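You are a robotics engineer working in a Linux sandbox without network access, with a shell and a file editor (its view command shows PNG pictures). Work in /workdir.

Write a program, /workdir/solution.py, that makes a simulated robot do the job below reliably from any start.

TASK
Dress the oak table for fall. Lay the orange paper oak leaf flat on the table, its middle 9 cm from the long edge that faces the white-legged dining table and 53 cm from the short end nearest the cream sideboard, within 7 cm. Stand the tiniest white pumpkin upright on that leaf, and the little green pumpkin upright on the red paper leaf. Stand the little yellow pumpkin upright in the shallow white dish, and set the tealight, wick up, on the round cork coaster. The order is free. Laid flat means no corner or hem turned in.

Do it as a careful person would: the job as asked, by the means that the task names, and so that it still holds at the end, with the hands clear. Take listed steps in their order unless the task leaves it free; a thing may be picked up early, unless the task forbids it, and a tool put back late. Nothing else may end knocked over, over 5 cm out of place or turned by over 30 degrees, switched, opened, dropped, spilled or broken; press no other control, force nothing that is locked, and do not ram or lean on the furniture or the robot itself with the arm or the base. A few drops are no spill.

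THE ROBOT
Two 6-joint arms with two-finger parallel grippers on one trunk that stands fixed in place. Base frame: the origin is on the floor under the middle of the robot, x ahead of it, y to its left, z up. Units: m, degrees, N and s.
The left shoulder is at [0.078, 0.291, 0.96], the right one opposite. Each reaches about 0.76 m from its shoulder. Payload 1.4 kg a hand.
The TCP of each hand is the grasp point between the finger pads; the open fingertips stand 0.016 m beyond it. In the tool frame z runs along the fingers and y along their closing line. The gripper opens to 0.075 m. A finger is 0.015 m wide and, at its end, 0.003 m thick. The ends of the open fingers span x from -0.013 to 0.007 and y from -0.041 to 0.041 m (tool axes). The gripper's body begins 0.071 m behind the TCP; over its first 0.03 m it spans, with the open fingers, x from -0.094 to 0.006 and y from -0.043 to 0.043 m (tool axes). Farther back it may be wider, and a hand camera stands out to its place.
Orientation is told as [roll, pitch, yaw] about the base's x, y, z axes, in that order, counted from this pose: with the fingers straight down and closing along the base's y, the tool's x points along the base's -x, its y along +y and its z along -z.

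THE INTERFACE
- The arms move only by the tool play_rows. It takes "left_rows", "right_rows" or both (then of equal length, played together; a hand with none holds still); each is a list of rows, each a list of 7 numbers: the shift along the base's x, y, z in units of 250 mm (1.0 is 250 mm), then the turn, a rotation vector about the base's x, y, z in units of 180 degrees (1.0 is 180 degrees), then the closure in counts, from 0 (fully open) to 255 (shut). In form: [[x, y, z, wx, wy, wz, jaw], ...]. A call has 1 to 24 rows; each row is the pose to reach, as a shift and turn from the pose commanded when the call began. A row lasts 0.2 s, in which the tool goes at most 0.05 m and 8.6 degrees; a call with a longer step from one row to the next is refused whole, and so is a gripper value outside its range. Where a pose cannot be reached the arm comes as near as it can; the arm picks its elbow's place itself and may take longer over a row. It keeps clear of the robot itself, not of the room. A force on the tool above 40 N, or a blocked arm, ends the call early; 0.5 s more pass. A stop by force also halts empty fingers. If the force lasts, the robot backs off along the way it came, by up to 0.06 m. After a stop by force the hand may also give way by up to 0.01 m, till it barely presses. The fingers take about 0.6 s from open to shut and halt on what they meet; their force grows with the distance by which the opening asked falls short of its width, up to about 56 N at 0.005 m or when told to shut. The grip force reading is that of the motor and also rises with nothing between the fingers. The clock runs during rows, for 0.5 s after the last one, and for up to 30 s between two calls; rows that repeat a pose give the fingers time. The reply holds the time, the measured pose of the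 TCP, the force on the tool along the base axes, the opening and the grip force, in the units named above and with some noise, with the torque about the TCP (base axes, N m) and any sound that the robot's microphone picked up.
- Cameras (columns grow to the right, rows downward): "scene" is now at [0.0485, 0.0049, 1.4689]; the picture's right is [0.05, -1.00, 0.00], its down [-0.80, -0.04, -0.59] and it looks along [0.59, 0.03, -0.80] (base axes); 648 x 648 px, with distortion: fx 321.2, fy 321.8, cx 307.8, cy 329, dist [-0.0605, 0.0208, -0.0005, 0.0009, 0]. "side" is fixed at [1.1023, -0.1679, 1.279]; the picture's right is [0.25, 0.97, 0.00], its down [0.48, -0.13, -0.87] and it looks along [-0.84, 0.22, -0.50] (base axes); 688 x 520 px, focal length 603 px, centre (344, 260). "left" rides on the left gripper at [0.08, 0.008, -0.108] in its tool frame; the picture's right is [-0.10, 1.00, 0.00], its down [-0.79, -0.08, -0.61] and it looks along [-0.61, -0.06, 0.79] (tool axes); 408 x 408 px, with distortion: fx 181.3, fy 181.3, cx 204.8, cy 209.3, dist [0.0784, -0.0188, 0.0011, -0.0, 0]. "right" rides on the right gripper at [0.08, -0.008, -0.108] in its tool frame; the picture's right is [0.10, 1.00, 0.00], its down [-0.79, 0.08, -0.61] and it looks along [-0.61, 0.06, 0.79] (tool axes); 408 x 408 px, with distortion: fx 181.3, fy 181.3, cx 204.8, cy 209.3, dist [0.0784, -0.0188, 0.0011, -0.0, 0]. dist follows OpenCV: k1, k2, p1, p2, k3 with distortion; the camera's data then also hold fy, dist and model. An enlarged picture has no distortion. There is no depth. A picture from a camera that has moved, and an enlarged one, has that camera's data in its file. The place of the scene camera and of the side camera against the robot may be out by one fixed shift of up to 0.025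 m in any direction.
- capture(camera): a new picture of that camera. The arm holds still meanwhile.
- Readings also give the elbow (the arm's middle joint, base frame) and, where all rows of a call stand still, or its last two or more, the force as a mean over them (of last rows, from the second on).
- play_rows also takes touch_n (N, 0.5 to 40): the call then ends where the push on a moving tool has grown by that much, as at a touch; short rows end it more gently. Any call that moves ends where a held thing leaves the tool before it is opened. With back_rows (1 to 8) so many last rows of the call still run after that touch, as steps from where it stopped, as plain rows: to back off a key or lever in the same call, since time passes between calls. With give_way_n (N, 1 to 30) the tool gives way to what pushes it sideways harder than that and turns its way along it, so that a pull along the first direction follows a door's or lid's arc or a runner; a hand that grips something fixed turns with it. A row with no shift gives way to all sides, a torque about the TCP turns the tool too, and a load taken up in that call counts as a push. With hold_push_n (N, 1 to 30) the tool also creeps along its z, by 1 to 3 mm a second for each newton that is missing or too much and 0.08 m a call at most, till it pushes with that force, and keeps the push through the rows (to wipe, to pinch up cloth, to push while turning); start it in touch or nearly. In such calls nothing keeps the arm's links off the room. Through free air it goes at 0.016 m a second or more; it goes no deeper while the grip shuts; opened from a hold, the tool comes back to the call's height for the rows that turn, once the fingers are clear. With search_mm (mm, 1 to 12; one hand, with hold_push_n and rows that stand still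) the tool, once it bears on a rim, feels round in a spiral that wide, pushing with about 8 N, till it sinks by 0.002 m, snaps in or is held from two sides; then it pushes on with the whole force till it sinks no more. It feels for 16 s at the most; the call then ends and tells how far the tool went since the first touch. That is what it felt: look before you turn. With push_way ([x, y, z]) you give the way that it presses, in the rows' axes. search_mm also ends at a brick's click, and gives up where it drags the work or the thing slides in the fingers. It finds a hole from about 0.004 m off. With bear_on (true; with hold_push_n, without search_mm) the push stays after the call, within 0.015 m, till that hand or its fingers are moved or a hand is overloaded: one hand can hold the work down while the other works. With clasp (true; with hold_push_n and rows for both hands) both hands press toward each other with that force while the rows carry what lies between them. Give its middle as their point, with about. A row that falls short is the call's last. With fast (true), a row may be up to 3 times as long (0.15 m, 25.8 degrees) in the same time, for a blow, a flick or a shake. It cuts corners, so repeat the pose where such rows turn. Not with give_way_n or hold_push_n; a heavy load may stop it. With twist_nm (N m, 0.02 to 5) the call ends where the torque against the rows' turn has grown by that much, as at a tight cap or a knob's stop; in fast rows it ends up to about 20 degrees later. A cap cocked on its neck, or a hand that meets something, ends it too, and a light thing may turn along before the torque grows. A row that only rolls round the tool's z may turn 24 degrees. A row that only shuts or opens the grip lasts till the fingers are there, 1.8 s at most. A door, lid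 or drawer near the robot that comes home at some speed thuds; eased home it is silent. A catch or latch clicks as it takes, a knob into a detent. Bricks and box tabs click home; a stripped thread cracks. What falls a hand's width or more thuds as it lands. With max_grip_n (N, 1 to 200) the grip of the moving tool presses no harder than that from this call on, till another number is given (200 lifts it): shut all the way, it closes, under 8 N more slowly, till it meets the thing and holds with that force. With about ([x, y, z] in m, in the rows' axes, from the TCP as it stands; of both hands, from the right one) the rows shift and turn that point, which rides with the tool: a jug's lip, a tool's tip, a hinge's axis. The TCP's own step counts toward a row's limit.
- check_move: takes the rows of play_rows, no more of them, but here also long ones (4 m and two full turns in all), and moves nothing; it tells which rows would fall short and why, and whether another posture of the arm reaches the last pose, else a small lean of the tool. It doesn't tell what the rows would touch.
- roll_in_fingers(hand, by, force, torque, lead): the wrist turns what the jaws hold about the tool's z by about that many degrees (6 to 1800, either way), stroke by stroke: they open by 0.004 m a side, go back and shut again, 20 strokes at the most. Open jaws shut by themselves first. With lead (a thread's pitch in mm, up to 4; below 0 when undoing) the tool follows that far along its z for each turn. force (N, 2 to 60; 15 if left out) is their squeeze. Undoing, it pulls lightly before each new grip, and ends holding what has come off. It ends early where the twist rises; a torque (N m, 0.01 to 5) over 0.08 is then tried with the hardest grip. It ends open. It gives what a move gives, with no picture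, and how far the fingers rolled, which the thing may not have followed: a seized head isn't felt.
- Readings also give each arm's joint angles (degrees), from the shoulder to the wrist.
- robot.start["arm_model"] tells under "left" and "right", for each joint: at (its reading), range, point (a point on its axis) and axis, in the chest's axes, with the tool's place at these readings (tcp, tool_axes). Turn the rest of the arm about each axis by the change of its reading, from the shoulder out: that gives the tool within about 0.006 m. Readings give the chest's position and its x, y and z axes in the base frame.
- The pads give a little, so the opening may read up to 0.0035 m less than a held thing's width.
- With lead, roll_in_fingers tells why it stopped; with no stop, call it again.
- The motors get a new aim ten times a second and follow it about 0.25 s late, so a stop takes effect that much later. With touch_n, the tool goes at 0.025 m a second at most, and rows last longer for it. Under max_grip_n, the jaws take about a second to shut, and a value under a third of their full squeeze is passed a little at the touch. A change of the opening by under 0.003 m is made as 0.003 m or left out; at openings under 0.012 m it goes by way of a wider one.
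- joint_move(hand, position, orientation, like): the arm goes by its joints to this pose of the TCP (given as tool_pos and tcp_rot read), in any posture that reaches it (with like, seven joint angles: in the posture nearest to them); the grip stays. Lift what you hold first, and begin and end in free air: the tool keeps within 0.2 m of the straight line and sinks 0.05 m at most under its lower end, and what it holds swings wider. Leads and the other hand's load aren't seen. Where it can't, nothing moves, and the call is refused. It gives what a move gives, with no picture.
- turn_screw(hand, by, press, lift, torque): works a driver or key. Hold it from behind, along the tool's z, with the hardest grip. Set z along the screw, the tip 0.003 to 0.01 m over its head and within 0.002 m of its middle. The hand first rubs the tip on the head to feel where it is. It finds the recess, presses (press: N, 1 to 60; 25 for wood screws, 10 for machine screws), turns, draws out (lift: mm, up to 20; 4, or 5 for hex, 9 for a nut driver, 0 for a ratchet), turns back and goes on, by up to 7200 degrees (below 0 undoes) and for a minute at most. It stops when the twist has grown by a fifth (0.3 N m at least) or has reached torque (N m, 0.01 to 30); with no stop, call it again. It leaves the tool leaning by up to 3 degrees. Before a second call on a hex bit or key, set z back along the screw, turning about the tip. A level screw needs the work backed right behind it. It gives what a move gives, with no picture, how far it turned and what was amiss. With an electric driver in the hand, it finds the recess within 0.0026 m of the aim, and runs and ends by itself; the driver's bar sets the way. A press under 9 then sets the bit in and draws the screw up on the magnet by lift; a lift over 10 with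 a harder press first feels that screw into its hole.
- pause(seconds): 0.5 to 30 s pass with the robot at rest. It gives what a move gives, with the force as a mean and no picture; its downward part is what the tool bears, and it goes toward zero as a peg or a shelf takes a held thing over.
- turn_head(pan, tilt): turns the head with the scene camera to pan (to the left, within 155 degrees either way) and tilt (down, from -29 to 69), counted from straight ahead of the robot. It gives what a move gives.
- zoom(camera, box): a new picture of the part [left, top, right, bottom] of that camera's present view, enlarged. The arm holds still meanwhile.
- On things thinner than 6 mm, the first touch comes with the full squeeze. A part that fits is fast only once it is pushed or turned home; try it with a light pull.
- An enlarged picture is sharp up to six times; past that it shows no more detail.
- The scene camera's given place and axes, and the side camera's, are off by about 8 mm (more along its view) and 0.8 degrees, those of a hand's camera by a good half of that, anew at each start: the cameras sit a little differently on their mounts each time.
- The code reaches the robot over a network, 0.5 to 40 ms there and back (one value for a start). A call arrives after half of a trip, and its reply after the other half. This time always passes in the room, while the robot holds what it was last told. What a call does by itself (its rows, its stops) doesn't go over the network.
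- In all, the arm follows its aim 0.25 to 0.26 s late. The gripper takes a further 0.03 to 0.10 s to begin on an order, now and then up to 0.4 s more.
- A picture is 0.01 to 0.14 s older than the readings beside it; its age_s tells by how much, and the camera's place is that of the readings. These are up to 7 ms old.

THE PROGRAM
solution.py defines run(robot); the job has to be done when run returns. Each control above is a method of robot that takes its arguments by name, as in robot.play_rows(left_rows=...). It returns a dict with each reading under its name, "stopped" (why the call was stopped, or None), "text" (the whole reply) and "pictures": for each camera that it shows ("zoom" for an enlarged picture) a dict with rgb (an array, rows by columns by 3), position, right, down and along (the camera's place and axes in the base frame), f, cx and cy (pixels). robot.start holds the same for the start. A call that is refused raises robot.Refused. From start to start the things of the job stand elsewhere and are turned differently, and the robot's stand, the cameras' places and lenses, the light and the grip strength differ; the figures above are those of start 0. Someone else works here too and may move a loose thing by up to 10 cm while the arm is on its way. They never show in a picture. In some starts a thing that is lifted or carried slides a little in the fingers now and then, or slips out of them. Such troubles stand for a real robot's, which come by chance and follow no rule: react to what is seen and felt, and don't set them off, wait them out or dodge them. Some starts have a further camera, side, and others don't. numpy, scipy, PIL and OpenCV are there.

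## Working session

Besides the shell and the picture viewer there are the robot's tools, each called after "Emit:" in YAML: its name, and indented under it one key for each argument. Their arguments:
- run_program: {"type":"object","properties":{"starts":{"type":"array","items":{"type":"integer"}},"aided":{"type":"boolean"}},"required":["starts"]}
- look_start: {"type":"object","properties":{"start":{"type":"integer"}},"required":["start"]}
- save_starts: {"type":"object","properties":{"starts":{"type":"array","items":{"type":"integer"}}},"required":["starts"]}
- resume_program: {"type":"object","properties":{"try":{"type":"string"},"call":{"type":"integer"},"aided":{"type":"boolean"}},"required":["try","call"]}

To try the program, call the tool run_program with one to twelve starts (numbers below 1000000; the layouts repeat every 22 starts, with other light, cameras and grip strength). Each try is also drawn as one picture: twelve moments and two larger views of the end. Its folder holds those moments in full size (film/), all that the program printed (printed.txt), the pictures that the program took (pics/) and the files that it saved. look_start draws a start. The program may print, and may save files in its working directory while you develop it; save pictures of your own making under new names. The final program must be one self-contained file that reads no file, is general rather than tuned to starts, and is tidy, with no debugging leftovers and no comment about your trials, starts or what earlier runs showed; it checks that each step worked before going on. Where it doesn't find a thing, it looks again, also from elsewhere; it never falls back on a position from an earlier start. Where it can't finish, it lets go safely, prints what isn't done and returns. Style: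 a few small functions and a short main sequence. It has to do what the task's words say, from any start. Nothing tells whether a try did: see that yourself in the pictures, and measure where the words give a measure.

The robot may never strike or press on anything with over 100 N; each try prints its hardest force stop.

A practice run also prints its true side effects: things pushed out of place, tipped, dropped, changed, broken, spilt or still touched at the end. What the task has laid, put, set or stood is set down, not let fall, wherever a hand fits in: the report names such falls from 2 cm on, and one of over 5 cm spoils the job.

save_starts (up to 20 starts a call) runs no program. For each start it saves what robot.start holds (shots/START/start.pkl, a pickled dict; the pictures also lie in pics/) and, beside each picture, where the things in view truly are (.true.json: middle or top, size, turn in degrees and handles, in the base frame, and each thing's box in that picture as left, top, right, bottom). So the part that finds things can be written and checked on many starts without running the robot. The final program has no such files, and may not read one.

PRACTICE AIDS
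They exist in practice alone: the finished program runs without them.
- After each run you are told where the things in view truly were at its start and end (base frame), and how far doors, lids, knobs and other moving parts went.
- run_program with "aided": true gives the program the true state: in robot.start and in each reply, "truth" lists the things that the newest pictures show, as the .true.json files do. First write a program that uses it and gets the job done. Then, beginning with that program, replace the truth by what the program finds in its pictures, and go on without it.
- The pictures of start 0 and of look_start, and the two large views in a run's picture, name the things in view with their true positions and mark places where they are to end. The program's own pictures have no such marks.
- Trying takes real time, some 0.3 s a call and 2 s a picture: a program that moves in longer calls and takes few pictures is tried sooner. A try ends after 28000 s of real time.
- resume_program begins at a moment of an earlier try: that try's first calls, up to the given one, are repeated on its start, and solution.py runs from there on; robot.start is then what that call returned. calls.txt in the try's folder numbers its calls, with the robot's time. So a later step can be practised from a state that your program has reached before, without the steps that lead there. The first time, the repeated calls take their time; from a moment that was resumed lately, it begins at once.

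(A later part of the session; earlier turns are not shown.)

```bash
cd /workdir && sed -n 420,820p main.py
```

```text
            yield Sighting(1 - 2 * abs(np.sqrt(hull['m00'] / np.pi) / kind.radius - 1), middle)

    def fit_round(self, patch, kind, expected, height_doubt):
        """Fits the kind's outline to a patch; the quality is the share of it that is seen."""
        patch = ndimage.binary_fill_holes(cv2.morphologyEx(patch.astype(np.uint8), cv2.MORPH_CLOSE, disc(5)))
        edge = self.open_edge(patch)
        inside = cv2.distanceTransform(np.pad(patch, 1).astype(np.uint8), cv2.DIST_L2, 5)[1:-1, 1:-1].copy()
        height = TABLE + kind.level if expected is None else expected[2]
        stretch = np.array([1, 1, kind.radius / kind.depth])
        rays, tolerance = unit(self.rays(edge) * stretch), 0.06 * kind.radius

        def misses(place, rays):
            return (norm(np.cross((place - self.eye) * stretch, rays), axis=1) - kind.radius) / tolerance

        for _ in range(3):
            _, thickness, _, pixel = cv2.minMaxLoc(inside)
            cv2.circle(inside, pixel, int(thickness * 1.3), 0, -1)
            place = self.on_plane(np.array(pixel), height)
            if expected is not None and unit(self.eye - expected)[2] < 0.45:
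                place = self.eye + unit(place - self.eye) * norm(expected - self.eye)
            if not max(3.5, 0.2 * self.focal * kind.radius / norm(place - self.eye)) < thickness:
                continue
            for gate in (8, 3.3):
                near = rays[abs(misses(place, rays)) < gate]
                if len(near) >= 15:
                    place = least_squares(
                        lambda p: np.r_[misses(p, near), np.full(10, 0.3 * (p[2] - height) / height_doubt)],
                        place, loss='soft_l1', x_scale=0.01).x
            spokes = edge[abs(misses(place, rays)) < 1.6] - self.project(place)
            on_table = abs(place[2] - height) < 0.012 + 2 * height_doubt
            yield Sighting(on_table * len(set(heading(spokes) // 15)) / 24, place)

    def fit_disc(self, edge, kind):
        """Fits an ellipse to a small level disc; its long axis gives the range at any slant."""
        rays = self.rays(edge)
        sight = unit(rays.mean(0))
        across = unit(np.cross(sight, UP))
        axes = np.array([across, np.cross(across, sight)])
        points = rays @ axes.T / (rays @ sight)[:, None]
        size = np.ptp(points[:, 0]) / 2

        def spokes(ellipse):
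            return (points / size - ellipse[:2]) @ turn(2, ellipse[4])[:2, :2] / ellipse[2:4]

        def misses(ellipse):
            out = norm(spokes(ellipse), axis=1)
            beyond = (out - 1) * out / norm(spokes(ellipse) / ellipse[2:4], axis=1)
            return (beyond + 0.5 / self.focal / size) / 0.03

        def strain(ellipse):
            return np.repeat([(ellipse[3] / ellipse[2] + sight[2]) / 0.15, ellipse[4] / 15], 10)

        ellipse = np.array([0, 0, 1, np.ptp(points[:, 1]) / 2 / size, 0])
        for loss in ('soft_l1', 'cauchy'):
            ellipse = least_squares(lambda each: np.r_[misses(each), strain(each)], ellipse,
                                    loss=loss, x_scale=[1, 1, 1, 1, 60]).x
        shown = len(set(heading(spokes(ellipse)[abs(misses(ellipse)) < 1.6]) // 15)) / 24
        toward = unit(sight + size * ellipse[:2] @ axes)
        return Sighting(shown - 0.2 * abs(strain(ellipse)).max(),
                        self.eye + toward * kind.radius / (size * ellipse[2]))

    def fit_rim(self, kind, place, stem=UP):
        """Moves a pumpkin's outline to where the tone steps most, which holds in shadow too."""
        squash = np.eye(3) - (1 - kind.depth / kind.radius) * np.outer(stem, stem)
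        across = unit(np.cross(place - self.eye, UP))
        ways = [across, unit(np.cross(across, place - self.eye)), 15 * (place - self.eye)]
        for size in (0.002, 0.0007):
            sight = np.linalg.solve(squash, place - self.eye)
            circle = Rotation.from_rotvec(np.radians(np.c_[0:360:10]) * unit(sight)).apply(unit(np.cross(sight, UP)))
            rim = circle @ squash / np.sqrt(kind.radius ** -2 - norm(sight) ** -2)
            places = place + size * np.mgrid[-7:8, -7:8, -7:8].reshape(3, -1).T @ ways
            outer, inner = (self.sample(self.tone, places[:, None] + scale * rim, 0) for scale in (1.06, 0.94))
            scores = np.tanh(norm((outer - inner) * [13, 7, 3], axis=2)).mean(1)
            place = places[scores.argmax()]
        return Sighting(scores.max() - 0.1, place)

    def spot(self, name, expected, within, stem=UP):
        """The thing's place as a hand sees it, if that is near where it is expected; else None."""
        kind, found = KINDS[name], self.find(name, expected, height_doubt=0.011)
        if name == 'tealight':
            edges = map(self.open_edge, self.patches(kind.colour))
            found = [self.fit_disc(edge, kind) for edge in edges if len(edge) > 40]
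        elif name in PUMPKINS:
            guesses = [self.eye + unit(place - self.eye) * norm(expected - self.eye) for _, place in found]
            found = [self.fit_rim(kind, guess, stem) for guess in (expected, *guesses)
                     if norm(guess - expected) < 0.12]
        found = by_quality(Sighting(quality - 2 * norm(place - expected), place) for quality, place in found
                           if quality > 0.45 and abs(place[2] - expected[2]) < 0.04)
        return found[0].place if found and norm(flat(found[0].place - expected)) < within else None

    def rib_axis(self, kind, place):
        """The axis of a pumpkin: the one whose meridians follow the ribs best."""
        frames = turn(2, 137.5 * np.arange(1500)) @ turn(1, angle_of(np.linspace(1, 0, 1500)))
        polar, around = np.meshgrid(np.arange(15, 170, 10), np.arange(0, 360, 5))
        normals = (turn(2, around) @ turn(1, polar))[..., 2].reshape(-1, 3)
        skin = 0.95 * normals * [kind.radius, kind.radius, kind.depth] * (1 - 0.3 * UP * normals ** 8)
        size = self.focal * kind.radius / norm(self.eye - place)
        fine, coarse = (cv2.GaussianBlur(self.tone[..., 2], (0, 0), size / part) for part in (30, 10))
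        ribs = self.sample(np.clip(fine - coarse, -0.08, 0.08), place + skin @ frames.transpose(0, 2, 1), 0)
        shown = (unit(self.eye - place) @ frames @ normals.T > 0.4).reshape(-1, *polar.shape)
        meridians = (ribs.reshape(shown.shape) * shown).sum(2) ** 2 / (shown.sum(2) + 1)
        return frames[np.argmax(meridians.sum(1) / shown.sum((1, 2))), :, 2]

    def stem_of(self, kind, place):
        """The way that a pumpkin's stem points: to the end where a stalk stands out from its flanks."""
        place = self.fit_rim(kind, place).place
        axis, toward_eye = self.rib_axis(kind, place), unit(self.eye - place)
        across = np.linspace(-0.015, 0.015, 31)[:, None] * unit(np.cross(axis, toward_eye))
        stalk = np.linspace(0.85 * kind.depth, kind.height - kind.level - 0.003, 8)[:, None, None]

        def contrast(end):
            strip = cv2.blur(self.sample(self.tone, place + stalk * end + across, 0), (4, 1))
            flanks = norm(strip[:, 10:-10] - [strip[:, :-20], strip[:, 20:]], axis=3)
            return flanks.min(0).mean(0).max() - 0.05 * end @ toward_eye

        return axis if angle_of(axis[2]) < TIPPED else max(axis, -axis, key=contrast)


def mount_error(camera, grey, tcp, axes, width):
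    """The camera's shift, in tool axes, that puts the fingertips where they show; none if in doubt."""
    tips = tcp + np.array([[0.004, side * (width / 2 + 0.0035), 0.016] for side in (-1, 1)]) @ axes.T
    grey = cv2.GaussianBlur(grey, (0, 0), 0.8)
    expected, seen, half = camera.project(tips), [], int(0.1 * camera.focal)
    for corner in np.maximum(expected.astype(int) - half, 0):
        crop = grey[corner[1]:corner[1] + 3 * half, corner[0]:corner[0] + 2 * half]
        dark, light = np.percentile(crop, 3), np.median(crop[:half // 2])
        mask = cv2.morphologyEx((crop < (dark + light) / 2).astype(np.uint8), cv2.MORPH_OPEN, disc(3))
        if light < 2 * dark or not mask.any():
            return np.zeros(3)
        edge = outline_of(mask)
        seen.append(corner + edge[edge[:, 1] <= edge[:, 1].min() + 1].mean(0))
    toward_tips, ray = tips.mean(0) - camera.eye, camera.rays(np.mean(seen, 0))
    scale = norm(expected[1] - expected[0]) / norm(seen[1] - seen[0])
    error = (toward_tips - ray * scale * (toward_tips @ camera.axes[2]) / (ray @ camera.axes[2])) @ axes
    return error * (norm(error) < 0.015)


def table_frame(view, places):
    """The table's near left corner and its axes: inward and to the right along the long edge."""
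    middle = np.r_[places.mean(0)[:2], TABLE]
    tone = view.tone * np.float32([3, 3, 1])
    no_wood = (view.tone[..., 2] < -0.9) | (norm(view.tone[..., :2], axis=2) > 0.15)
    tone[cv2.dilate(no_wood.astype(np.uint8), disc(7)) > 0] = np.nan

    def steps(outward, along, stretch):
        """Changes of tone across lines that lie ever further out, beyond all the things."""
        distances = ((places - middle) @ outward).max() + np.arange(0.015, 0.3, 0.002)
        tones = view.sample(tone, middle + distances[:, None, None] * outward + stretch[:, None] * along, np.nan)
        return distances[2:-2], np.clip(np.nan_to_num(tones[:-4] - tones[4:]), -0.09, 0.09).mean(1)

    edges = []
    for yaw in heading(middle) + np.arange(-70, 70):
        inward, right = (turn(2, yaw) * [1, -1, 1]).T[:2]
        distances, change = steps(-inward, right, np.arange(-0.3, 0.7, 0.01))
        edges.append((change[:, 2].max(), distances[change[:, 2].argmax()], inward, right))
    _, to_edge, inward, right = max(edges, key=lambda edge: edge[0])
    distances, change = steps(-right, inward, np.arange(0.02, 0.74, 0.005) - to_edge)
    strength = norm(change, axis=1)
    first = np.argmax(strength > 0.5 * strength.max())
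    to_end = distances[first + strength[first:first + 6].argmax()]
    return middle - to_edge * inward - to_end * right, np.array([inward, right])


def clutter_in(view, corner, axes, places):
    """Points that may be filled by things outside the job: all space that shows no bare wood.

    The carved bookend and the lid slope up from their left ends, which bounds the height there.
    """
    a, b, v = view.tone.transpose(2, 0, 1)
    mask = ((np.hypot(a, b) > 0.17) | (v < -0.75)).astype(np.uint8)
    for name, place in places.items():
        points = place + 1.25 * (shape_of(name) if name in SOLIDS else shape_of('dish') * [1, 1, 0] * KINDS[name].radius / 0.07)
        cv2.fillConvexPoly(mask, cv2.convexHull(view.project(points).astype(np.int32)), 0)
    mask = cv2.morphologyEx(cv2.morphologyEx(mask, cv2.MORPH_OPEN, disc(3)), cv2.MORPH_CLOSE, disc(9))
    cells = corner + np.dstack(np.mgrid[0.01:0.6:0.006, 0.02:1.1:0.006]) @ axes
    filled = view.sample(mask, cells, 0) > 0
    columns = np.arange(filled.shape[1])
    run = 0.006 * (columns - np.maximum.accumulate(np.where(filled, 0, columns), axis=1))
    points = []
    for height in np.arange(0.005, 0.21, 0.01):
        filled &= (view.sample(mask, cells + height * UP, 0) > 0) & (height < 0.04 + 0.7 * run)
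        points.append(cells[filled] + height * UP)
    return np.concatenate(points)


def shape_of(name):
    """Points that fill a thing, from its middle; of the dish only the rim."""
    kind = KINDS[name]
    points = np.mgrid[-0.076:0.077:0.004, -0.076:0.077:0.004, 0:0.07:0.004].reshape(3, -1).T
    points[:, 2] = kind.height - kind.level - points[:, 2]
    out, up = norm(points[:, :2], axis=1), points[:, 2]
    if 'pumpkin' in name:
        inside = (np.hypot(out / kind.radius, up / kind.depth) < 1.04) | (out < 0.007)
    else:
        inside = (out < kind.radius) & (out > kind.radius - 0.016)
    return points[inside & (up > -kind.level)]


class Scene(namedtuple('Scene', 'places tipped corner axes clutter arms')):
    """The things of the job and how they lean, the table, what else is on it, and the arms."""

    def place(self, name):
        if name == 'leaf spot':
            return self.corner + [LEAF_FROM_EDGE, LEAF_FROM_END] @ self.axes
        return self.places[name]

    def stem(self, name):
        return self.tipped.get(name, UP)

    def changed(self, name, place):
        return self._replace(places={**self.places, name: place})

    def obstacles(self, but=None, also=None):
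        things = [place + shape_of(name) for name, place in self.places.items()
                  if name != but and name in (*SOLIDS, 'dish', also)]
        return cKDTree(np.concatenate([self.clutter, PLATFORM, *things]), balanced_tree=False)

    def off_base(self, name):
        """How far a thing is from where it belongs; infinite if either is not seen."""
        base = JOBS[name].base
        if name not in self.places or base not in (*self.places, 'leaf spot'):
            return np.inf
        return norm(flat(self.place(name) - self.place(base)))

    def seat(self, name):
        return flat(self.place(JOBS[name].base)) + (TABLE + JOBS[name].seat) * UP

    def open_jobs(self):
        return [name for name, job in JOBS.items() if self.off_base(name) > job.within or name in self.tipped]

    def with_others_done(self, but):
        scene = self
        for name in self.open_jobs():
            if but not in (name, JOBS[name].base) and np.isfinite(self.off_base(name)):
                scene = scene.changed(name, scene.seat(name) + KINDS[name].level * UP)
        return scene


def best_of(sightings):
    """One place for each thing; a patch goes to the kind that it fits best."""
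    places = {}
    for (quality, place), name in sorted(sightings, key=lambda each: -each[0].quality):
        taken = any(norm(flat(place - other)) < 0.03 and JOBS.get(name, JOBS['oak leaf']).base != rival
                    and JOBS.get(rival, JOBS['oak leaf']).base != name for rival, (_, other) in places.items())
        if name not in places and not taken and quality > 0.55 and norm(place[:2]) < 0.95:
            places[name] = Sighting(quality, place)
    return places


class Head:
    """The head camera, by whose measures all is planned."""

    def __init__(self, robot):
        self.robot, self.pan = robot, robot.start['head pan, tilt'][0]
        self.shift, self.frame = np.zeros(3), None

    def view(self, box=(0, 0, 648, 648), aside=0):
        self.robot.turn_head(pan=self.pan + aside, tilt=54)
        return self.zoom(box)

    def zoom(self, box):
        return View(zoom(self.robot, 'scene', box), self.shift, turn(2, self.pan) @ [0.55, 0, TABLE])

    def close_up(self, whole, place, half=54):
        pixel = np.clip(whole.project(place), half, 648 - half)
        return self.zoom([*(pixel - half), *(pixel + half)])

    def find_things(self):
        """Looks ahead, then closer and to both sides, until all things are clearly seen."""
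        sightings, wide = [], (110, 110, 538, 538)
        for box, aside in ((wide, 0), ((90, 180, 370, 460), 0), ((280, 180, 560, 460), 0), (wide, 25), (wide, -25)):
            view = self.view(box, aside)
            sightings += [(Sighting(quality - abs(aside) / 250, place), name)
                          for name in KINDS for quality, place in view.find(name)]
            best = best_of(sightings)
            if len(best) == len(KINDS) and min(quality for quality, _ in best.values()) > 0.7:
                break
        if not best:
            raise Trouble('nothing of the job is to be seen')
        places = {name: place for name, (_, place) in best.items()}
        for name, job in JOBS.items():
            if {name, job.base} <= set(places) and norm(flat(places[name] - places[job.base])) < 0.05:
                toward_eye = view.eye - places[name]
                places[name] = places[name] + toward_eye * job.seat / toward_eye[2]
        return places

    def face_work(self):
        """Turns to the things, and measures its height over them by the size of the dish."""
        places = self.find_things()
        self.pan = float(heading(np.mean([*places.values()], 0)))
        if 'dish' in places:
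            close = self.close_up(self.view(), places['dish'], 75)
            for quality, dish in close.find('dish', height_doubt=1.0)[:1]:
                self.shift[2] += (quality > 0.7) * np.clip(TABLE + KINDS['dish'].level - dish[2], -0.035, 0.035)

    def survey(self, arms):
        places, whole = self.find_things(), self.view()
        self.frame = self.frame or table_frame(whole, np.array([*places.values()]))
        stems = {name: self.close_up(whole, places[name]).stem_of(KINDS[name], places[name])
                 for name in PUMPKINS if name in places}
        tipped = {name: stem for name, stem in stems.items() if angle_of(stem[2]) > TIPPED}
        for arm in arms:
            arm.agree_with(places)
        return Scene(places, tipped, *self.frame, clutter_in(whole, *self.frame, places), arms)


# ------------------------------------------------------------------ planning

PLATFORM = np.mgrid[0.035:0.156:0.01, -0.405:0.406:0.01, 0.793:0.894:0.02].reshape(3, -1).T
HOVER, ROOMY, TIGHT = 0.09, 0.012, 0.002
MOST_TRIES = 10
SEARCH = np.array([(0.08, 0.06), (0.12, 0.26), (0.12, 0.5), (0.3, 0.1), (0.28, 0.36)])

# How a hand works on a thing: the point of the tool that meets it, that point's height over the
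# thing's foot, the fingers' opening and the tilts, rolls and swings of the hand that are of use.
Hold = namedtuple('Hold', 'point height opening tilts rolls swings', defaults=([0], np.r_[-110:111:10]))
Stances = namedtuple('Stances', 'tcp axes room merit')
# A planned step; `start` and `end` are poses of the tool, `goal` is where the thing's foot ends.
Step = namedtuple('Step', 'merit room action arm name hold start end goal')
CHANCE = np.random.default_rng(0)
PRESS = Hold(np.array([-0.003, 0, 0.016]), 0, 0, np.r_[5:40:5, 40:74:2])


def grasp_of(name):
    if name == 'tealight':
        return Hold(np.array([-0.002, 0, 0.010]), 0.010, 0.06, np.r_[0:40:5, 40:58:2])
    return Hold(np.array([-0.002, 0, 0.003]), KINDS[name].level + 0.001, OPEN,
                np.r_[-40:40:5, 40:62:2], [0, -15, 15, -30, 30])


def push_of(name, roll, past):
    """The hand lies on its side, and its lower fingertip stands beside the thing, `past` its middle."""
    point = np.array([KINDS[name].radius + 0.008 + 0.3 * past, -0.018 * np.sign(roll), 0.016 - past])
    return Hold(point, 0.011, 0.033, np.r_[44:78:2], [roll], np.r_[-60:61:4])


def hand_spheres(opening):
    """The fingers, the body, the wrist and the camera as rows of x, y, z, radius in tool axes."""
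    finger = [(x, out, z, radius) for z, out, radius, spread in (
        (0.013, 0.002, 0.003, (-0.010, 0.004)), (-0.003, 0.004, 0.004, (-0.014, 0.002)),
        (-0.02, 0.006, 0.006, (-0.03, -0.015, 0)), (-0.04, 0.010, 0.009, (-0.055, -0.028, -0.003)),
        (-0.058, 0.013, 0.013, (-0.081, -0.044, -0.007))) for x in spread]
    spheres = [(x, side * (opening / 2 + out), z, radius) for x, out, z, radius in finger for side in (-1, 1)]
    spheres += [(x, y, -0.086, 0.016) for x in (-0.078, -0.044, -0.01) for y in (-0.027, 0.027)]
    spheres += [(-0.044, 0, -0.125, 0.037), (-0.044, 0, -0.166, 0.04)]
    spheres += [(x, 0, -0.12, 0.009) for x in (0.015, 0.04, 0.06)]
    return np.array(spheres + [(x, y, z, 0.012) for x, z in ((0.083, -0.112), (0.09, -0.121)) for y in (-0.01, 0.01)])


def room_at(root, tcp, axes, spheres, obstacles):
    """For each pose, the least of the gaps to the table and to obstacles and of the spare reach."""
    joints, spare = joints_for(root, tcp, axes)
    centres = tcp[:, None] + spheres[:, :3] @ axes.transpose(0, 2, 1)
    radii = spheres[:, 3] + 0.02 * norm(spheres[:, :3], axis=1)
    over_table = (centres[..., 2] - radii - TABLE)[:, spheres[:, 2] < -0.03].min(1)
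    room = np.minimum(np.minimum(spare + 0.005, over_table), 2 * ROOMY)
    room[((joints < JOINT_LOW) | (joints > JOINT_HIGH)).any(1)] = -1
    alive = room > 0
    elbow, pitch_joint, _ = links(root, joints[alive])
    forearm = pitch_joint[:, None] + np.linspace(0, 1, 6)[:, None] * (elbow - pitch_joint)[:, None]
    gaps = obstacles.query(np.concatenate([centres[alive], forearm], 1), distance_upper_bound=0.07)[0]
    room[alive] = np.minimum(room[alive], (gaps - np.r_[radii, np.full(6, 0.04)]).min(1))
    return room


def way_out(axes):
    """The direction in which a hand comes and goes: along its fingers, but steeply."""
    lean = flat(-axes[..., 2])
    lean = lean * np.minimum(1, 0.45 / np.maximum(norm(lean, axis=-1, keepdims=True), 1e-9))
    return lean + UP * np.sqrt(1 - (lean ** 2).sum(-1, keepdims=True))


def stances(root, foot, hold, obstacles):
    """The clear poses at a thing among all tilts, rolls and swings of the hand.

    A little chance in their merit keeps a second attempt from being just like the first.
    """
    tilt, roll, swing = np.reshape(np.meshgrid(hold.tilts, hold.rolls, hold.swings), (3, -1))
    axes = attitude(heading(foot - root) + swing, tilt, roll)
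    tcp = foot + hold.height * UP - axes @ hold.point
    room, spheres = np.ones(len(tcp)), hand_spheres(hold.opening)
    for back in np.linspace(0, HOVER, 4):
        clear = room >= TIGHT
        room[clear] = np.minimum(room[clear], room_at(
            root, (tcp + back * way_out(axes))[clear], axes[clear], spheres, obstacles))
    strain = 6e-5 * (abs(tilt - 20) + abs(roll)) + 3e-5 * abs(swing) + 7e-4 * CHANCE.random(len(tcp))
    merit = room - 0.6 * np.maximum(room - ROOMY, 0) - strain
    return Stances(*(part[room >= TIGHT] for part in (tcp, axes, room, merit)))


def foot_of(scene, name):
    return scene.place(name) - KINDS[name].level * UP


def route(root, name, hold, start, end, obstacles):
    """The lowest clear way for a held thing between two poses, straight or by a detour; or None."""
    spheres = np.r_[hand_spheres(2 * KINDS[name].radius), [[*hold.point, KINDS[name].radius * 0.9]]]
    across = np.cross(unit(end[0] - start[0]), UP)

    def room(one, other, count=12):
        return room_at(root, *between(one, other, count), spheres, obstacles).min()
```

```bash
cd /workdir && sed -n 820,1250p main.py; cat debug.py; cat build.sh
```

```text
        return room_at(root, *between(one, other, count), spheres, obstacles).min()

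    for lift in (0.04, 0.07, 0.10, 0.13):
        first, last = (within_reach(root, (tcp + lift * UP, axes)) for tcp, axes in (start, end))
        tcp, axes = (part[1] for part in between(first, last, 3))
        needed = np.clip(room(first, last, 2) - 0.002, TIGHT, ROOMY)
        for aside in (0, 0.04, -0.04, 0.08, -0.08, 0.12, -0.12):
            middle = tcp + aside * across, axes
            if min(room(first, middle), room(middle, last)) >= needed:
                return [first, middle, last]
    return None


def plan_carry(scene, name, goal, slack=0):
    """The best way to carry a thing so that it stays upright, or comes as near to it as can be."""
    hold, obstacles, steps = grasp_of(name), scene.obstacles(but=name), []
    stem = scene.stem(name)
    for arm in scene.arms:
        starts = stances(arm.root, foot_of(scene, name), hold, obstacles)
        for short in np.arange(0, slack + 0.001, 0.007) if len(starts.tcp) else ():
            spot = goal + short * unit(flat(arm.root - goal))
            ends = stances(arm.root, spot, hold, obstacles)
            lean = angle_of((stem @ starts.axes) @ (UP @ ends.axes).T)
            merits = starts.merit[:, None], ends.merit[None]
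            total = np.minimum(*merits) + 0.2 * np.add(*merits) - 6e-4 * lean - 0.1 * short - 18 * short ** 2
            total[lean > angle_of(stem[2]) + 3] = -np.inf
            if np.isfinite(total).any():
                here, there = np.unravel_index(total.argmax(), total.shape)
                steps.append(Step(total.max(), min(starts.room[here], ends.room[there]), carry, arm, name, hold,
                                  (starts.tcp[here], starts.axes[here]), (ends.tcp[there], ends.axes[there]), spot))
    return next((step for step in best_first(steps)
                 if route(step.arm.root, name, hold, step.start, step.end, obstacles)), None)


def plan_slide(scene, name, goal, slack=0):
    """The best way to slide a leaf under the shut fingertips, which press ahead of its middle."""
    hold, obstacles, foot, steps = PRESS, scene.obstacles(but=name), foot_of(scene, name), []
    ahead, radius = unit(goal - foot), KINDS[name].radius
    for arm in scene.arms:
        tcp, axes, room, merit = stances(arm.root, foot + 0.35 * radius * ahead, hold, obstacles)
        for short in np.unique(np.linspace(0, slack, 4)) if len(tcp) else ():
            way = np.linspace(0, 1, 10)[1:, None] * (goal - short * ahead - foot)
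            beside = obstacles.query(foot + way[3:] + 0.004 * UP)[0].min() - radius
            rooms = [room_at(arm.root, tcp + by, axes, hand_spheres(0), obstacles) for by in way[::2]]
            least = np.minimum(np.min([room, *rooms], 0), beside + TIGHT)
            total = least + merit - room - 0.25 * short
            best = total.argmax()
            steps.append(Step(total[best], least[best], slide, arm, name, hold, (tcp[best], axes[best]),
                              (tcp[best] + way[-1], axes[best]), foot + way[-1]))
    return best_step(steps)


def plan_push(scene, name):
    """The best way to push a thing that no hand can grip toward an arm and away from the clutter.

    The thing moves square to the finger, and slips off its tip if that leads away from the arm.
    """
    foot, clutter, steps = foot_of(scene, name), cKDTree(scene.clutter), []
    if any(len(stances(arm.root, foot, grasp_of(name), clutter).tcp) for arm in scene.arms):
        return None
    less_shadows = scene.clutter + 0.012 * unit(flat(scene.clutter - foot))
    obstacles = scene._replace(clutter=less_shadows).obstacles(but=name, also='coaster')

    def ease(places):
        reach = np.min([norm(flat(places - arm.root), axis=-1) for arm in scene.arms], 0)
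        return np.minimum(clutter.query(places)[0], 0.055) - np.maximum(reach, 0.66)

    for arm, roll, past in product(scene.arms, (-90, 90), (0.02, 0.016, 0.012, 0.008)):
        hold = push_of(name, roll, past)
        tcp, axes, room, merit = stances(arm.root, foot, hold, obstacles)
        spheres, away = hand_spheres(hold.opening), axes[..., 0] @ unit(flat(foot - arm.root))
        room = np.minimum(room, room_at(arm.root, *landing(tcp, axes), spheres, obstacles))
        until_off = (past - 0.004) / np.maximum(away + 0.07, 0.01)
        for length in (0.03, 0.06, 0.09) if len(tcp) else ():
            end = pushed(arm.root, tcp, axes, length + 0.005)
            goal = foot + np.minimum(length, until_off)[:, None] * unit((axes + end[1])[..., 0])
            room = np.min([room, room_at(arm.root, *end, spheres, obstacles),
                           obstacles.query(goal)[0] - KINDS[name].radius,
                           ((goal - scene.corner) @ scene.axes.T).min(1) - 0.05], 0)
            gain = ease(goal) - ease(foot)
            total = merit + room + gain + 0.5 * past + 0.03 * length - 0.2 - (room < TIGHT) - (gain < 0.012)
            if total[best := total.argmax()] > -1:
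                steps.append(Step(total[best], room[best], push, arm, name, hold, (tcp[best], axes[best]),
                                  (end[0][best], end[1][best]), goal[best]))
    return best_step(steps)


def landing(tcp, axes):
    return tcp - 0.02 * flat(axes[..., 2]), axes


def pushed(root, tcp, axes, length):
    """Where a push along the tool's x ends, if it bends round the arm's root and never leads away."""
    before, after = flat(tcp - root), flat(tcp + length * axes[..., 0] - root)
    after = unit(after) * np.minimum(*norm([before, after], axis=-1, keepdims=True))
    return tcp + after - before, turn(2, heading(after) - heading(before)) @ axes


def best_first(steps):
    return sorted((step for step in steps if step.room >= TIGHT), key=lambda step: -step.merit)


def best_step(steps):
    return next(iter(best_first(steps)), None)


def free_spots(scene, name):
    """Bare places on the table for a thing; first those that are near it and easy for both arms."""
    spots = scene.corner + np.mgrid[0.07:0.45:0.03, 0.07:0.7:0.03].reshape(2, -1).T @ scene.axes
    gaps = [norm(flat(spots - place), axis=1) - KINDS[other].radius
            for other, place in scene.places.items() if other != name]
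    gaps += [scene.obstacles(but=name).query(spots)[0] - 0.02]
    from_here = norm(flat(spots - scene.place(name)), axis=1)
    reach = np.max([norm(flat(spots - arm.root), axis=1) for arm in scene.arms], 0)
    free = (np.min(gaps, 0) > KINDS[name].radius + 0.025) & (from_here > 0.03)
    return spots[free][np.argsort((from_here + 2 * np.maximum(reach, 0.62))[free])]


def plan_aside(scene, name, plan_then, job):
    """The best move of a thing to a bare spot, after which `plan_then` finds a step for the job."""
    steps = []
    for spot in free_spots(scene, name)[:50]:
        step = plan_carry(scene, name, spot)
        if then := step and plan_then(scene.changed(name, spot + KINDS[name].level * UP), job):
            steps.append(step._replace(merit=(step.merit + then.merit) / 2 - 0.03))
        if len(steps) == 8:
            break
    return best_step(steps)


def plan_onto_base(scene, name):
    plan = plan_slide if name == 'oak leaf' else plan_carry
    return plan(scene, name, scene.seat(name), JOBS[name].slack)


def plan_job(scene, name):
    """A job in one step; else its first step, to where the other arm takes over or into reach."""
    if np.isinf(scene.off_base(name)) or JOBS[name].base in scene.open_jobs():
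        return None
    if name not in SOLIDS:
        return plan_onto_base(scene, name)
    if any(norm(flat(place - scene.seat(name))) < KINDS[name].radius + KINDS[other].radius
           for other, place in scene.places.items() if other != name and other in SOLIDS):
        return None
    return (plan_onto_base(scene, name) or plan_aside(scene, name, plan_onto_base, name)
            or plan_push(scene, name))


def next_step(scene, tries):
    """The first job that gains nothing by waiting, else the best; else a move that clears the way."""
    movable = [name for name in JOBS if name in scene.places and tries[name] < MOST_TRIES]
    jobs, waiting = [name for name in scene.open_jobs() if name in movable], []
    for name in jobs:
        if step := plan_job(scene, name):
            later = plan_job(scene.with_others_done(name), name)
            if not later or later.merit < step.merit + 0.003:
                return step
            waiting.append(step)
    clearing = (plan_aside(scene, other, plan_job, name) for name in jobs for other in movable
                if other != name and other in SOLIDS and plan_job(scene.changed(other, -UP), name))
    return best_step(waiting) or next(filter(None, clearing), None)


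# ------------------------------------------------------------------ doing


def backed(pose, distance):
    return pose[0] + distance * way_out(pose[1]), pose[1]


def close_in(scene, step, stops, tries):
    """Nears a thing look by look, and corrects the arm by where the hand sees the thing.

    A thing that the head keeps finding in its place is trusted to be there when a look fails.
    """
    arm, place, before = step.arm, scene.place(step.name), step.arm.shift
    least_spare = min(joints_for(arm.root, *step.start)[1], 0) - 0.008
    arm.opening = step.hold.opening
    arm.unfold(*backed(step.start, HOVER))
    for back in stops:
        if back < HOVER:
            arm.line(backed(step.start, back), stride=0.015)
        view = arm.close_up(place) if step.name == 'tealight' else arm.look()
        seen = view.spot(step.name, place, 0.075 if back == HOVER else 0.02, scene.stem(step.name))
        gap = np.zeros(3) if seen is None else seen - place
        lost = seen is None and tries < (5 if back == HOVER else 3)
        astray = norm(flat(before - arm.shift + gap)) > 0.028
        if lost or astray or joints_for(arm.root - gap, *step.start)[1] < least_spare:
            arm.sighted = {} if seen is None else {step.name: seen}
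            arm.line(backed(arm.pose(), HOVER - back))
            raise Trouble(f'the {step.name} is not where it was thought to be')
        arm.correct(gap)


def pick_up(arm, name, tcp, axes):
    if name == 'tealight':
        arm.line((tcp + 0.009 * UP, axes), stride=0.008)
        arm.feel_down(0.021)
        arm.line((flat(tcp) + (arm.pose()[0][2] + 0.002) * UP, axes))
    else:
        arm.line((tcp, axes), stride=0.008)
    arm.set_fingers(0)
    if not 1.5 < arm.width() / KINDS[name].radius < 2.3:
        arm.set_fingers(OPEN)
        arm.line(backed(arm.pose(), HOVER), stride=0.015)
        raise Trouble(f'the fingers missed the {name}')


def bring(arm, scene, step, end):
    """Carries the held thing over its goal, and follows the dish if that has been moved.

    Returns the pose at which to set it down, which is where it stood if the way is barred.
    """
    start = here = arm.pose()
    into_dish, way_back = norm(flat(step.goal - scene.places.get('dish', 0))) < 0.045, []
    for _ in range(3):
        way = route(arm.root, step.name, step.hold, here, end, scene.obstacles(but=step.name))
        if way is None:
            break
        arm.line(way[0], stride=0.01)
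        arm.line(*way[1:], stride=0.02)
        if not arm.holds():
            raise Trouble(f'the {step.name} has slipped out')
        seen = arm.look().spot('dish', scene.place('dish'), 0.14) if into_dish else None
        gap = np.zeros(3) if seen is None else flat(seen - scene.place('dish'))
        here, end, way_back = end, (end[0] + gap, end[1]), way[::-1] + way_back
        if norm(gap) < 0.025:
            return end
        scene = scene.changed('dish', scene.place('dish') + gap)
        spheres, obstacles = hand_spheres(step.hold.opening), scene.obstacles(but=step.name)
        if room_at(arm.root, *between(end, end, 1), spheres, obstacles)[0] < 0:
            break
    if way_back:
        arm.line(*way_back, stride=0.02)
    return start


def set_down(arm, hold, tcp, axes):
    arm.line((tcp + 0.012 * UP, axes), stride=0.008)
    arm.feel_down(0.05)
    arm.set_fingers(hold.opening)
    arm.line(backed(arm.pose(), HOVER), stride=0.012)


def carry(scene, step, tries):
    arm, (end, axes) = step.arm, step.end
    close_in(scene, step, (HOVER, 0.045) if step.name == 'tealight' else (HOVER, 0.04, 0.025), tries)
    pick_up(arm, step.name, *step.start)
    held_higher = (arm.pose()[0] - step.start[0]) * UP
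    set_down(arm, step.hold, *bring(arm, scene, step, (end + held_higher, axes)))


def slide(scene, step, tries):
    arm, (start, axes), (end, _) = step.arm, step.start, step.end
    close_in(scene, step, (), tries)
    arm.line((start + 0.018 * UP, axes), stride=0.01)
    if not arm.feel_down(0.05):
        raise Trouble(f'the fingers did not meet the {step.name}')
    pressing = (arm.pose()[0][2] - 0.008) * UP
    arm.line((flat(start) + pressing, axes), (flat(end) + pressing, axes), stride=0.008, free=False)
    arm.line((arm.pose()[0] + HOVER * UP, axes), stride=0.012)


def push(scene, step, tries):
    """Sets a fingertip on the table short of the thing, slips it in beside it and sweeps."""
    close_in(scene, step, (HOVER, 0.04), tries)
    way = (landing(*step.start), step.start, step.end)
    step.arm.line(*((tcp - 0.01 * UP, axes) for tcp, axes in way), stride=0.005, free=False)
    step.arm.line(backed(step.arm.pose(), HOVER), stride=0.012)


def look_over(arms, scene, point, height):
    """The view of the nearest hand that gets to some height over a point of the table; else None."""
    hold = Hold(np.zeros(3), height, OPEN, np.r_[-20:50:5])
    for arm in sorted(arms, key=lambda arm: norm(point - arm.root)):
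        tcp, axes, _, merit = stances(arm.root, flat(point) + TABLE * UP, hold, scene.obstacles())
        if len(tcp):
            try:
                arm.unfold(tcp[merit.argmax()], axes[merit.argmax()])
                return arm.look()
            finally:
                arm.park()
    return None


def align(head, arms):
    """Lets each hand see one of the things, to be compared with the head's next survey."""
    head.face_work()
    scene = head.survey(arms)
    marks = [name for name in ('dish', 'coaster', *PUMPKINS) if name in scene.places]
    for arm in arms:
        for name in sorted(marks, key=lambda name: norm(scene.place(name) - arm.root) + 0.1 * (name in PUMPKINS)):
            view = look_over([arm], scene, scene.place(name), 0.12)
            if view and (seen := view.spot(name, scene.place(name), 0.15)) is not None:
                arm.sighted = {name: seen}
                break


def take_stock(head, arms, before):
    """Surveys the table, and looks with the hands for what the head does not find."""
    scene = head.survey(arms)
    spots = [place for name, place in before.items() if name not in scene.places]
    for spot in spots + [*scene.corner + SEARCH @ scene.axes]:
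        missing = [name for name in KINDS if name not in scene.places]
        if missing and (view := look_over(arms, scene, spot, 0.15)):
            known = [(Sighting(2, place), name) for name, place in scene.places.items()]
            found = best_of(known + [(each, name) for name in missing for each in view.find(name, None, 0.01)])
            for name in set(found) & set(missing):
                scene = scene.changed(name, flat(found[name].place) + (TABLE + KINDS[name].level) * UP)
    before.update(scene.places)
    return scene


def attempt(robot, action, *arguments):
    try:
        return action(*arguments)
    except (Trouble, robot.Refused) as trouble:
        print(f'Trouble: {trouble}')
        return None


def run(robot):
    head, arms = Head(robot), [Arm(robot, side) for side in ROOTS]
    for arm in arms:
        attempt(robot, arm.check_camera)
    attempt(robot, align, head, arms)
    tries, seen = Counter(), {}
    while (scene := attempt(robot, take_stock, head, arms, seen)) and (step := next_step(scene, tries)):
        tries[step.name] += 1
        attempt(robot, step.action, scene, step, tries[step.name])
        attempt(robot, step.arm.park)
    left = scene.open_jobs() if scene else JOBS
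    print(f'Not in place: {", ".join(left)}.' if left else 'The table is dressed.')


# ================= dev only =================
import time as _time, pickle as _pickle
np.set_printoptions(precision=1, suppress=True, linewidth=200)
_NAMES={'little yellow pumpkin':'yellow pumpkin','little green pumpkin':'green pumpkin','tiny white pumpkin':'white pumpkin','tealight':'tealight','white candle dish':'dish','coaster':'coaster','paper oak leaf':'oak leaf','red paper leaf':'red leaf'}
_T={}; _R=[None]; _log=open('log.txt','w')
def _p(*a): print(*a,file=_log,flush=True)
class _Robot:
    def __init__(s,r): s.r=r; s.start=r.start; s.Refused=r.Refused; s.n=0; s.t=0; s.pics=[]
    def __getattr__(s,k):
        f=getattr(s.r,k)
        def g(**kw):
            r=f(**kw); s.n+=1; s.t=r.get('time',s.t)
            for t in r.get('truth',()) or ():
                if t['name'] in _NAMES and 'centre' in t: _T[_NAMES[t['name']]]=(np.array(t['centre']),t.get('tilt'))
            if r.get('stopped'): _p('  STOPPED',s.n,r['stopped'][:90])
            if 'sound' in r and r['sound']: _p('  SOUND',s.n,r['sound'])
            if k=='zoom': s.last=r['pictures']['zoom']
            return r
        return g
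def _wrap(owner,name,after):
    f=getattr(owner,name) if owner else globals()[name]
    def g(*a,**k):
        r=f(*a,**k); after(r,*a,**k); return r
    setattr(owner,name,g) if owner else globals().__setitem__(name,g)
def _at(): return f'[{_R[0].n} {_R[0].t:.0f}s]'
def _err(n,p): return ((p-_T[n][0])[:2]*1000).round(0) if n in _T else ''
def _survey(sc,head,arms):
    _p(_at(),'survey shift',(head.shift[2]*1000).round(),*[(a.shift*1000).round() for a in arms],' '.join(f"{n[:3]}{_err(n,p)}" for n,p in sc.places.items()),'MISSING',[n for n in KINDS if n not in sc.places],'off',{n[:3]:round(min(sc.off_base(n),9)*1000) for n in JOBS},'tilts',{n[:3]:t[1] for n,t in _T.items() if t[1]},'tipped',{n[:3]:int(angle_of(a[2])) for n,a in sc.tipped.items()})
_wrap(Head,'survey',_survey)
def _step(st,sc,tries):
    if st:
        z=st.start[1][:,2]; _p(_at(),'STEP',st.action.__name__,st.name,st.arm.side,f'room {st.room*1000:.0f} tilt {np.degrees(np.arccos(-z[2])):.0f} roll {np.degrees(np.arctan2(st.start[1][2,1],-st.start[1][2,0])):.0f}','from',st.start[0]*1000,'to',st.goal*1000)
_wrap(None,'next_step',_step)
def _follow(r,arm,way,stride=0.03,free=True):
    want=pose_of(arm.root,np.array(way[-1])); p=arm.pose()
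    _p(_at(),'   move' if free else '   touch',f'z {p[0][2]*1000:.1f}','err',(p[0]-want[0])*1000,'dq',(arm.joints()-way[-1]).round(2).tolist(),'F',arm.reply[arm.side+'_wrist_force'],f'w {arm.width()*1000:.1f}')
_wrap(Arm,'follow',_follow)
_wrap(Arm,'set_fingers',lambda r,arm,o:_p(_at(),'  fingers',o,f'w {arm.width()*1000:.1f}',arm.reply[arm.side+'_grip_force'],'fr',arm.friction.round(2).tolist()))
_wrap(Arm,'feel_down',lambda r,arm,*a,**k:_p(_at(),'  felt',r,f'z {arm.pose()[0][2]*1000:.1f}'))
_wrap(None,'mount_error',lambda r,*a:_p(_at(),'  mount',None if r is None else r*1000))
def _spot(r,v,name,expected,*a,**k):
    _p(_at(),'  spot',name,None if r is None else ((r-expected)*1000,f'dz {(r[2]-TABLE-KINDS[name].level)*1000:.1f}','vs true',_err(name,r)))
_VERBOSE=True
_wrap(View,'stem_of',lambda r,v,kind,place:_p(_at(),'  stem',kind.colour,(r*100).round(),int(angle_of(r[2]))))
_wrap(View,'spot',_spot)
_run=run
def run(robot):
    _R[0]=_Robot(robot); t=_time.time()
    _run(_R[0]); _p('real',_time.time()-t)
_print=print
def print(*a,**k):
    _print(*a,**k)
    if 'file' not in k: _print('PRINT',*a,file=_log,flush=True)

#!/bin/sh
cd /workdir; if [ "$1" = clean ]; then cp main.py solution.py; else cat main.py debug.py > solution.py; fi; python3 -m py_compile solution.py
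```

```bash
cd /workdir && ./build.sh && cp main.py old7.py && cat tools/res.py tools/lg.sh
```

```text
"""one line per try from the debug log"""
import sys,glob,re
for d in sorted(glob.glob(f'/workdir/runs/{sys.argv[1]}_*'),key=lambda x:int(x.split('start')[1])):
    L=open(d+'/log.txt').read().split('\n'); out=[]
    for l in L:
        if m:=re.search(r'STEP (\w+) (\w+)( \w+)? (left|right) room (\d+) tilt (\d+) roll (-?\d+)',l): out.append(f"{m[2][:3]}{'~' if m[1]=='slide' else '>' if m[1]=='push' else ''}.{m[4][0]}{m[6]}"+(f'r{m[7]}' if int(m[7]) else '')+(f'({m[5]})' if int(m[5])<12 else ''))
        elif 'Trouble' in l: out.append('!'+('slip' if 'left the tool' in l else 'moved' if 'not where' in l else l[15:60]))
        elif 'felt False' in l: out.append('?nofeel')
        elif 'SOUND' in l: out.append('SOUND')
        elif 'MISSING' in l and 'MISSING []' not in l: out.append('miss'+re.search(r'MISSING (\[.*?\])',l)[1])
    sv=[l for l in L if 'survey' in l]
    print(d.split('/')[-1][4:],' '.join(out),'|',re.sub("[' ]",'',sv[-1].split(' off ')[1]) if sv else '')
#!/bin/sh
# short log of a run: no move lines
grep -v -e '  move' -e '  touch' -e ' mount' -e '  stem' /workdir/runs/$1/log.txt | sed -e 's/array//g' -e "s/'//g" -e 's/  */ /g' -e 's/ fr \[.*//' -e 's/MISSING \[\] //' -e 's/  *tilts {} tipped {}//' | cut -c1-${2:-200}
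```

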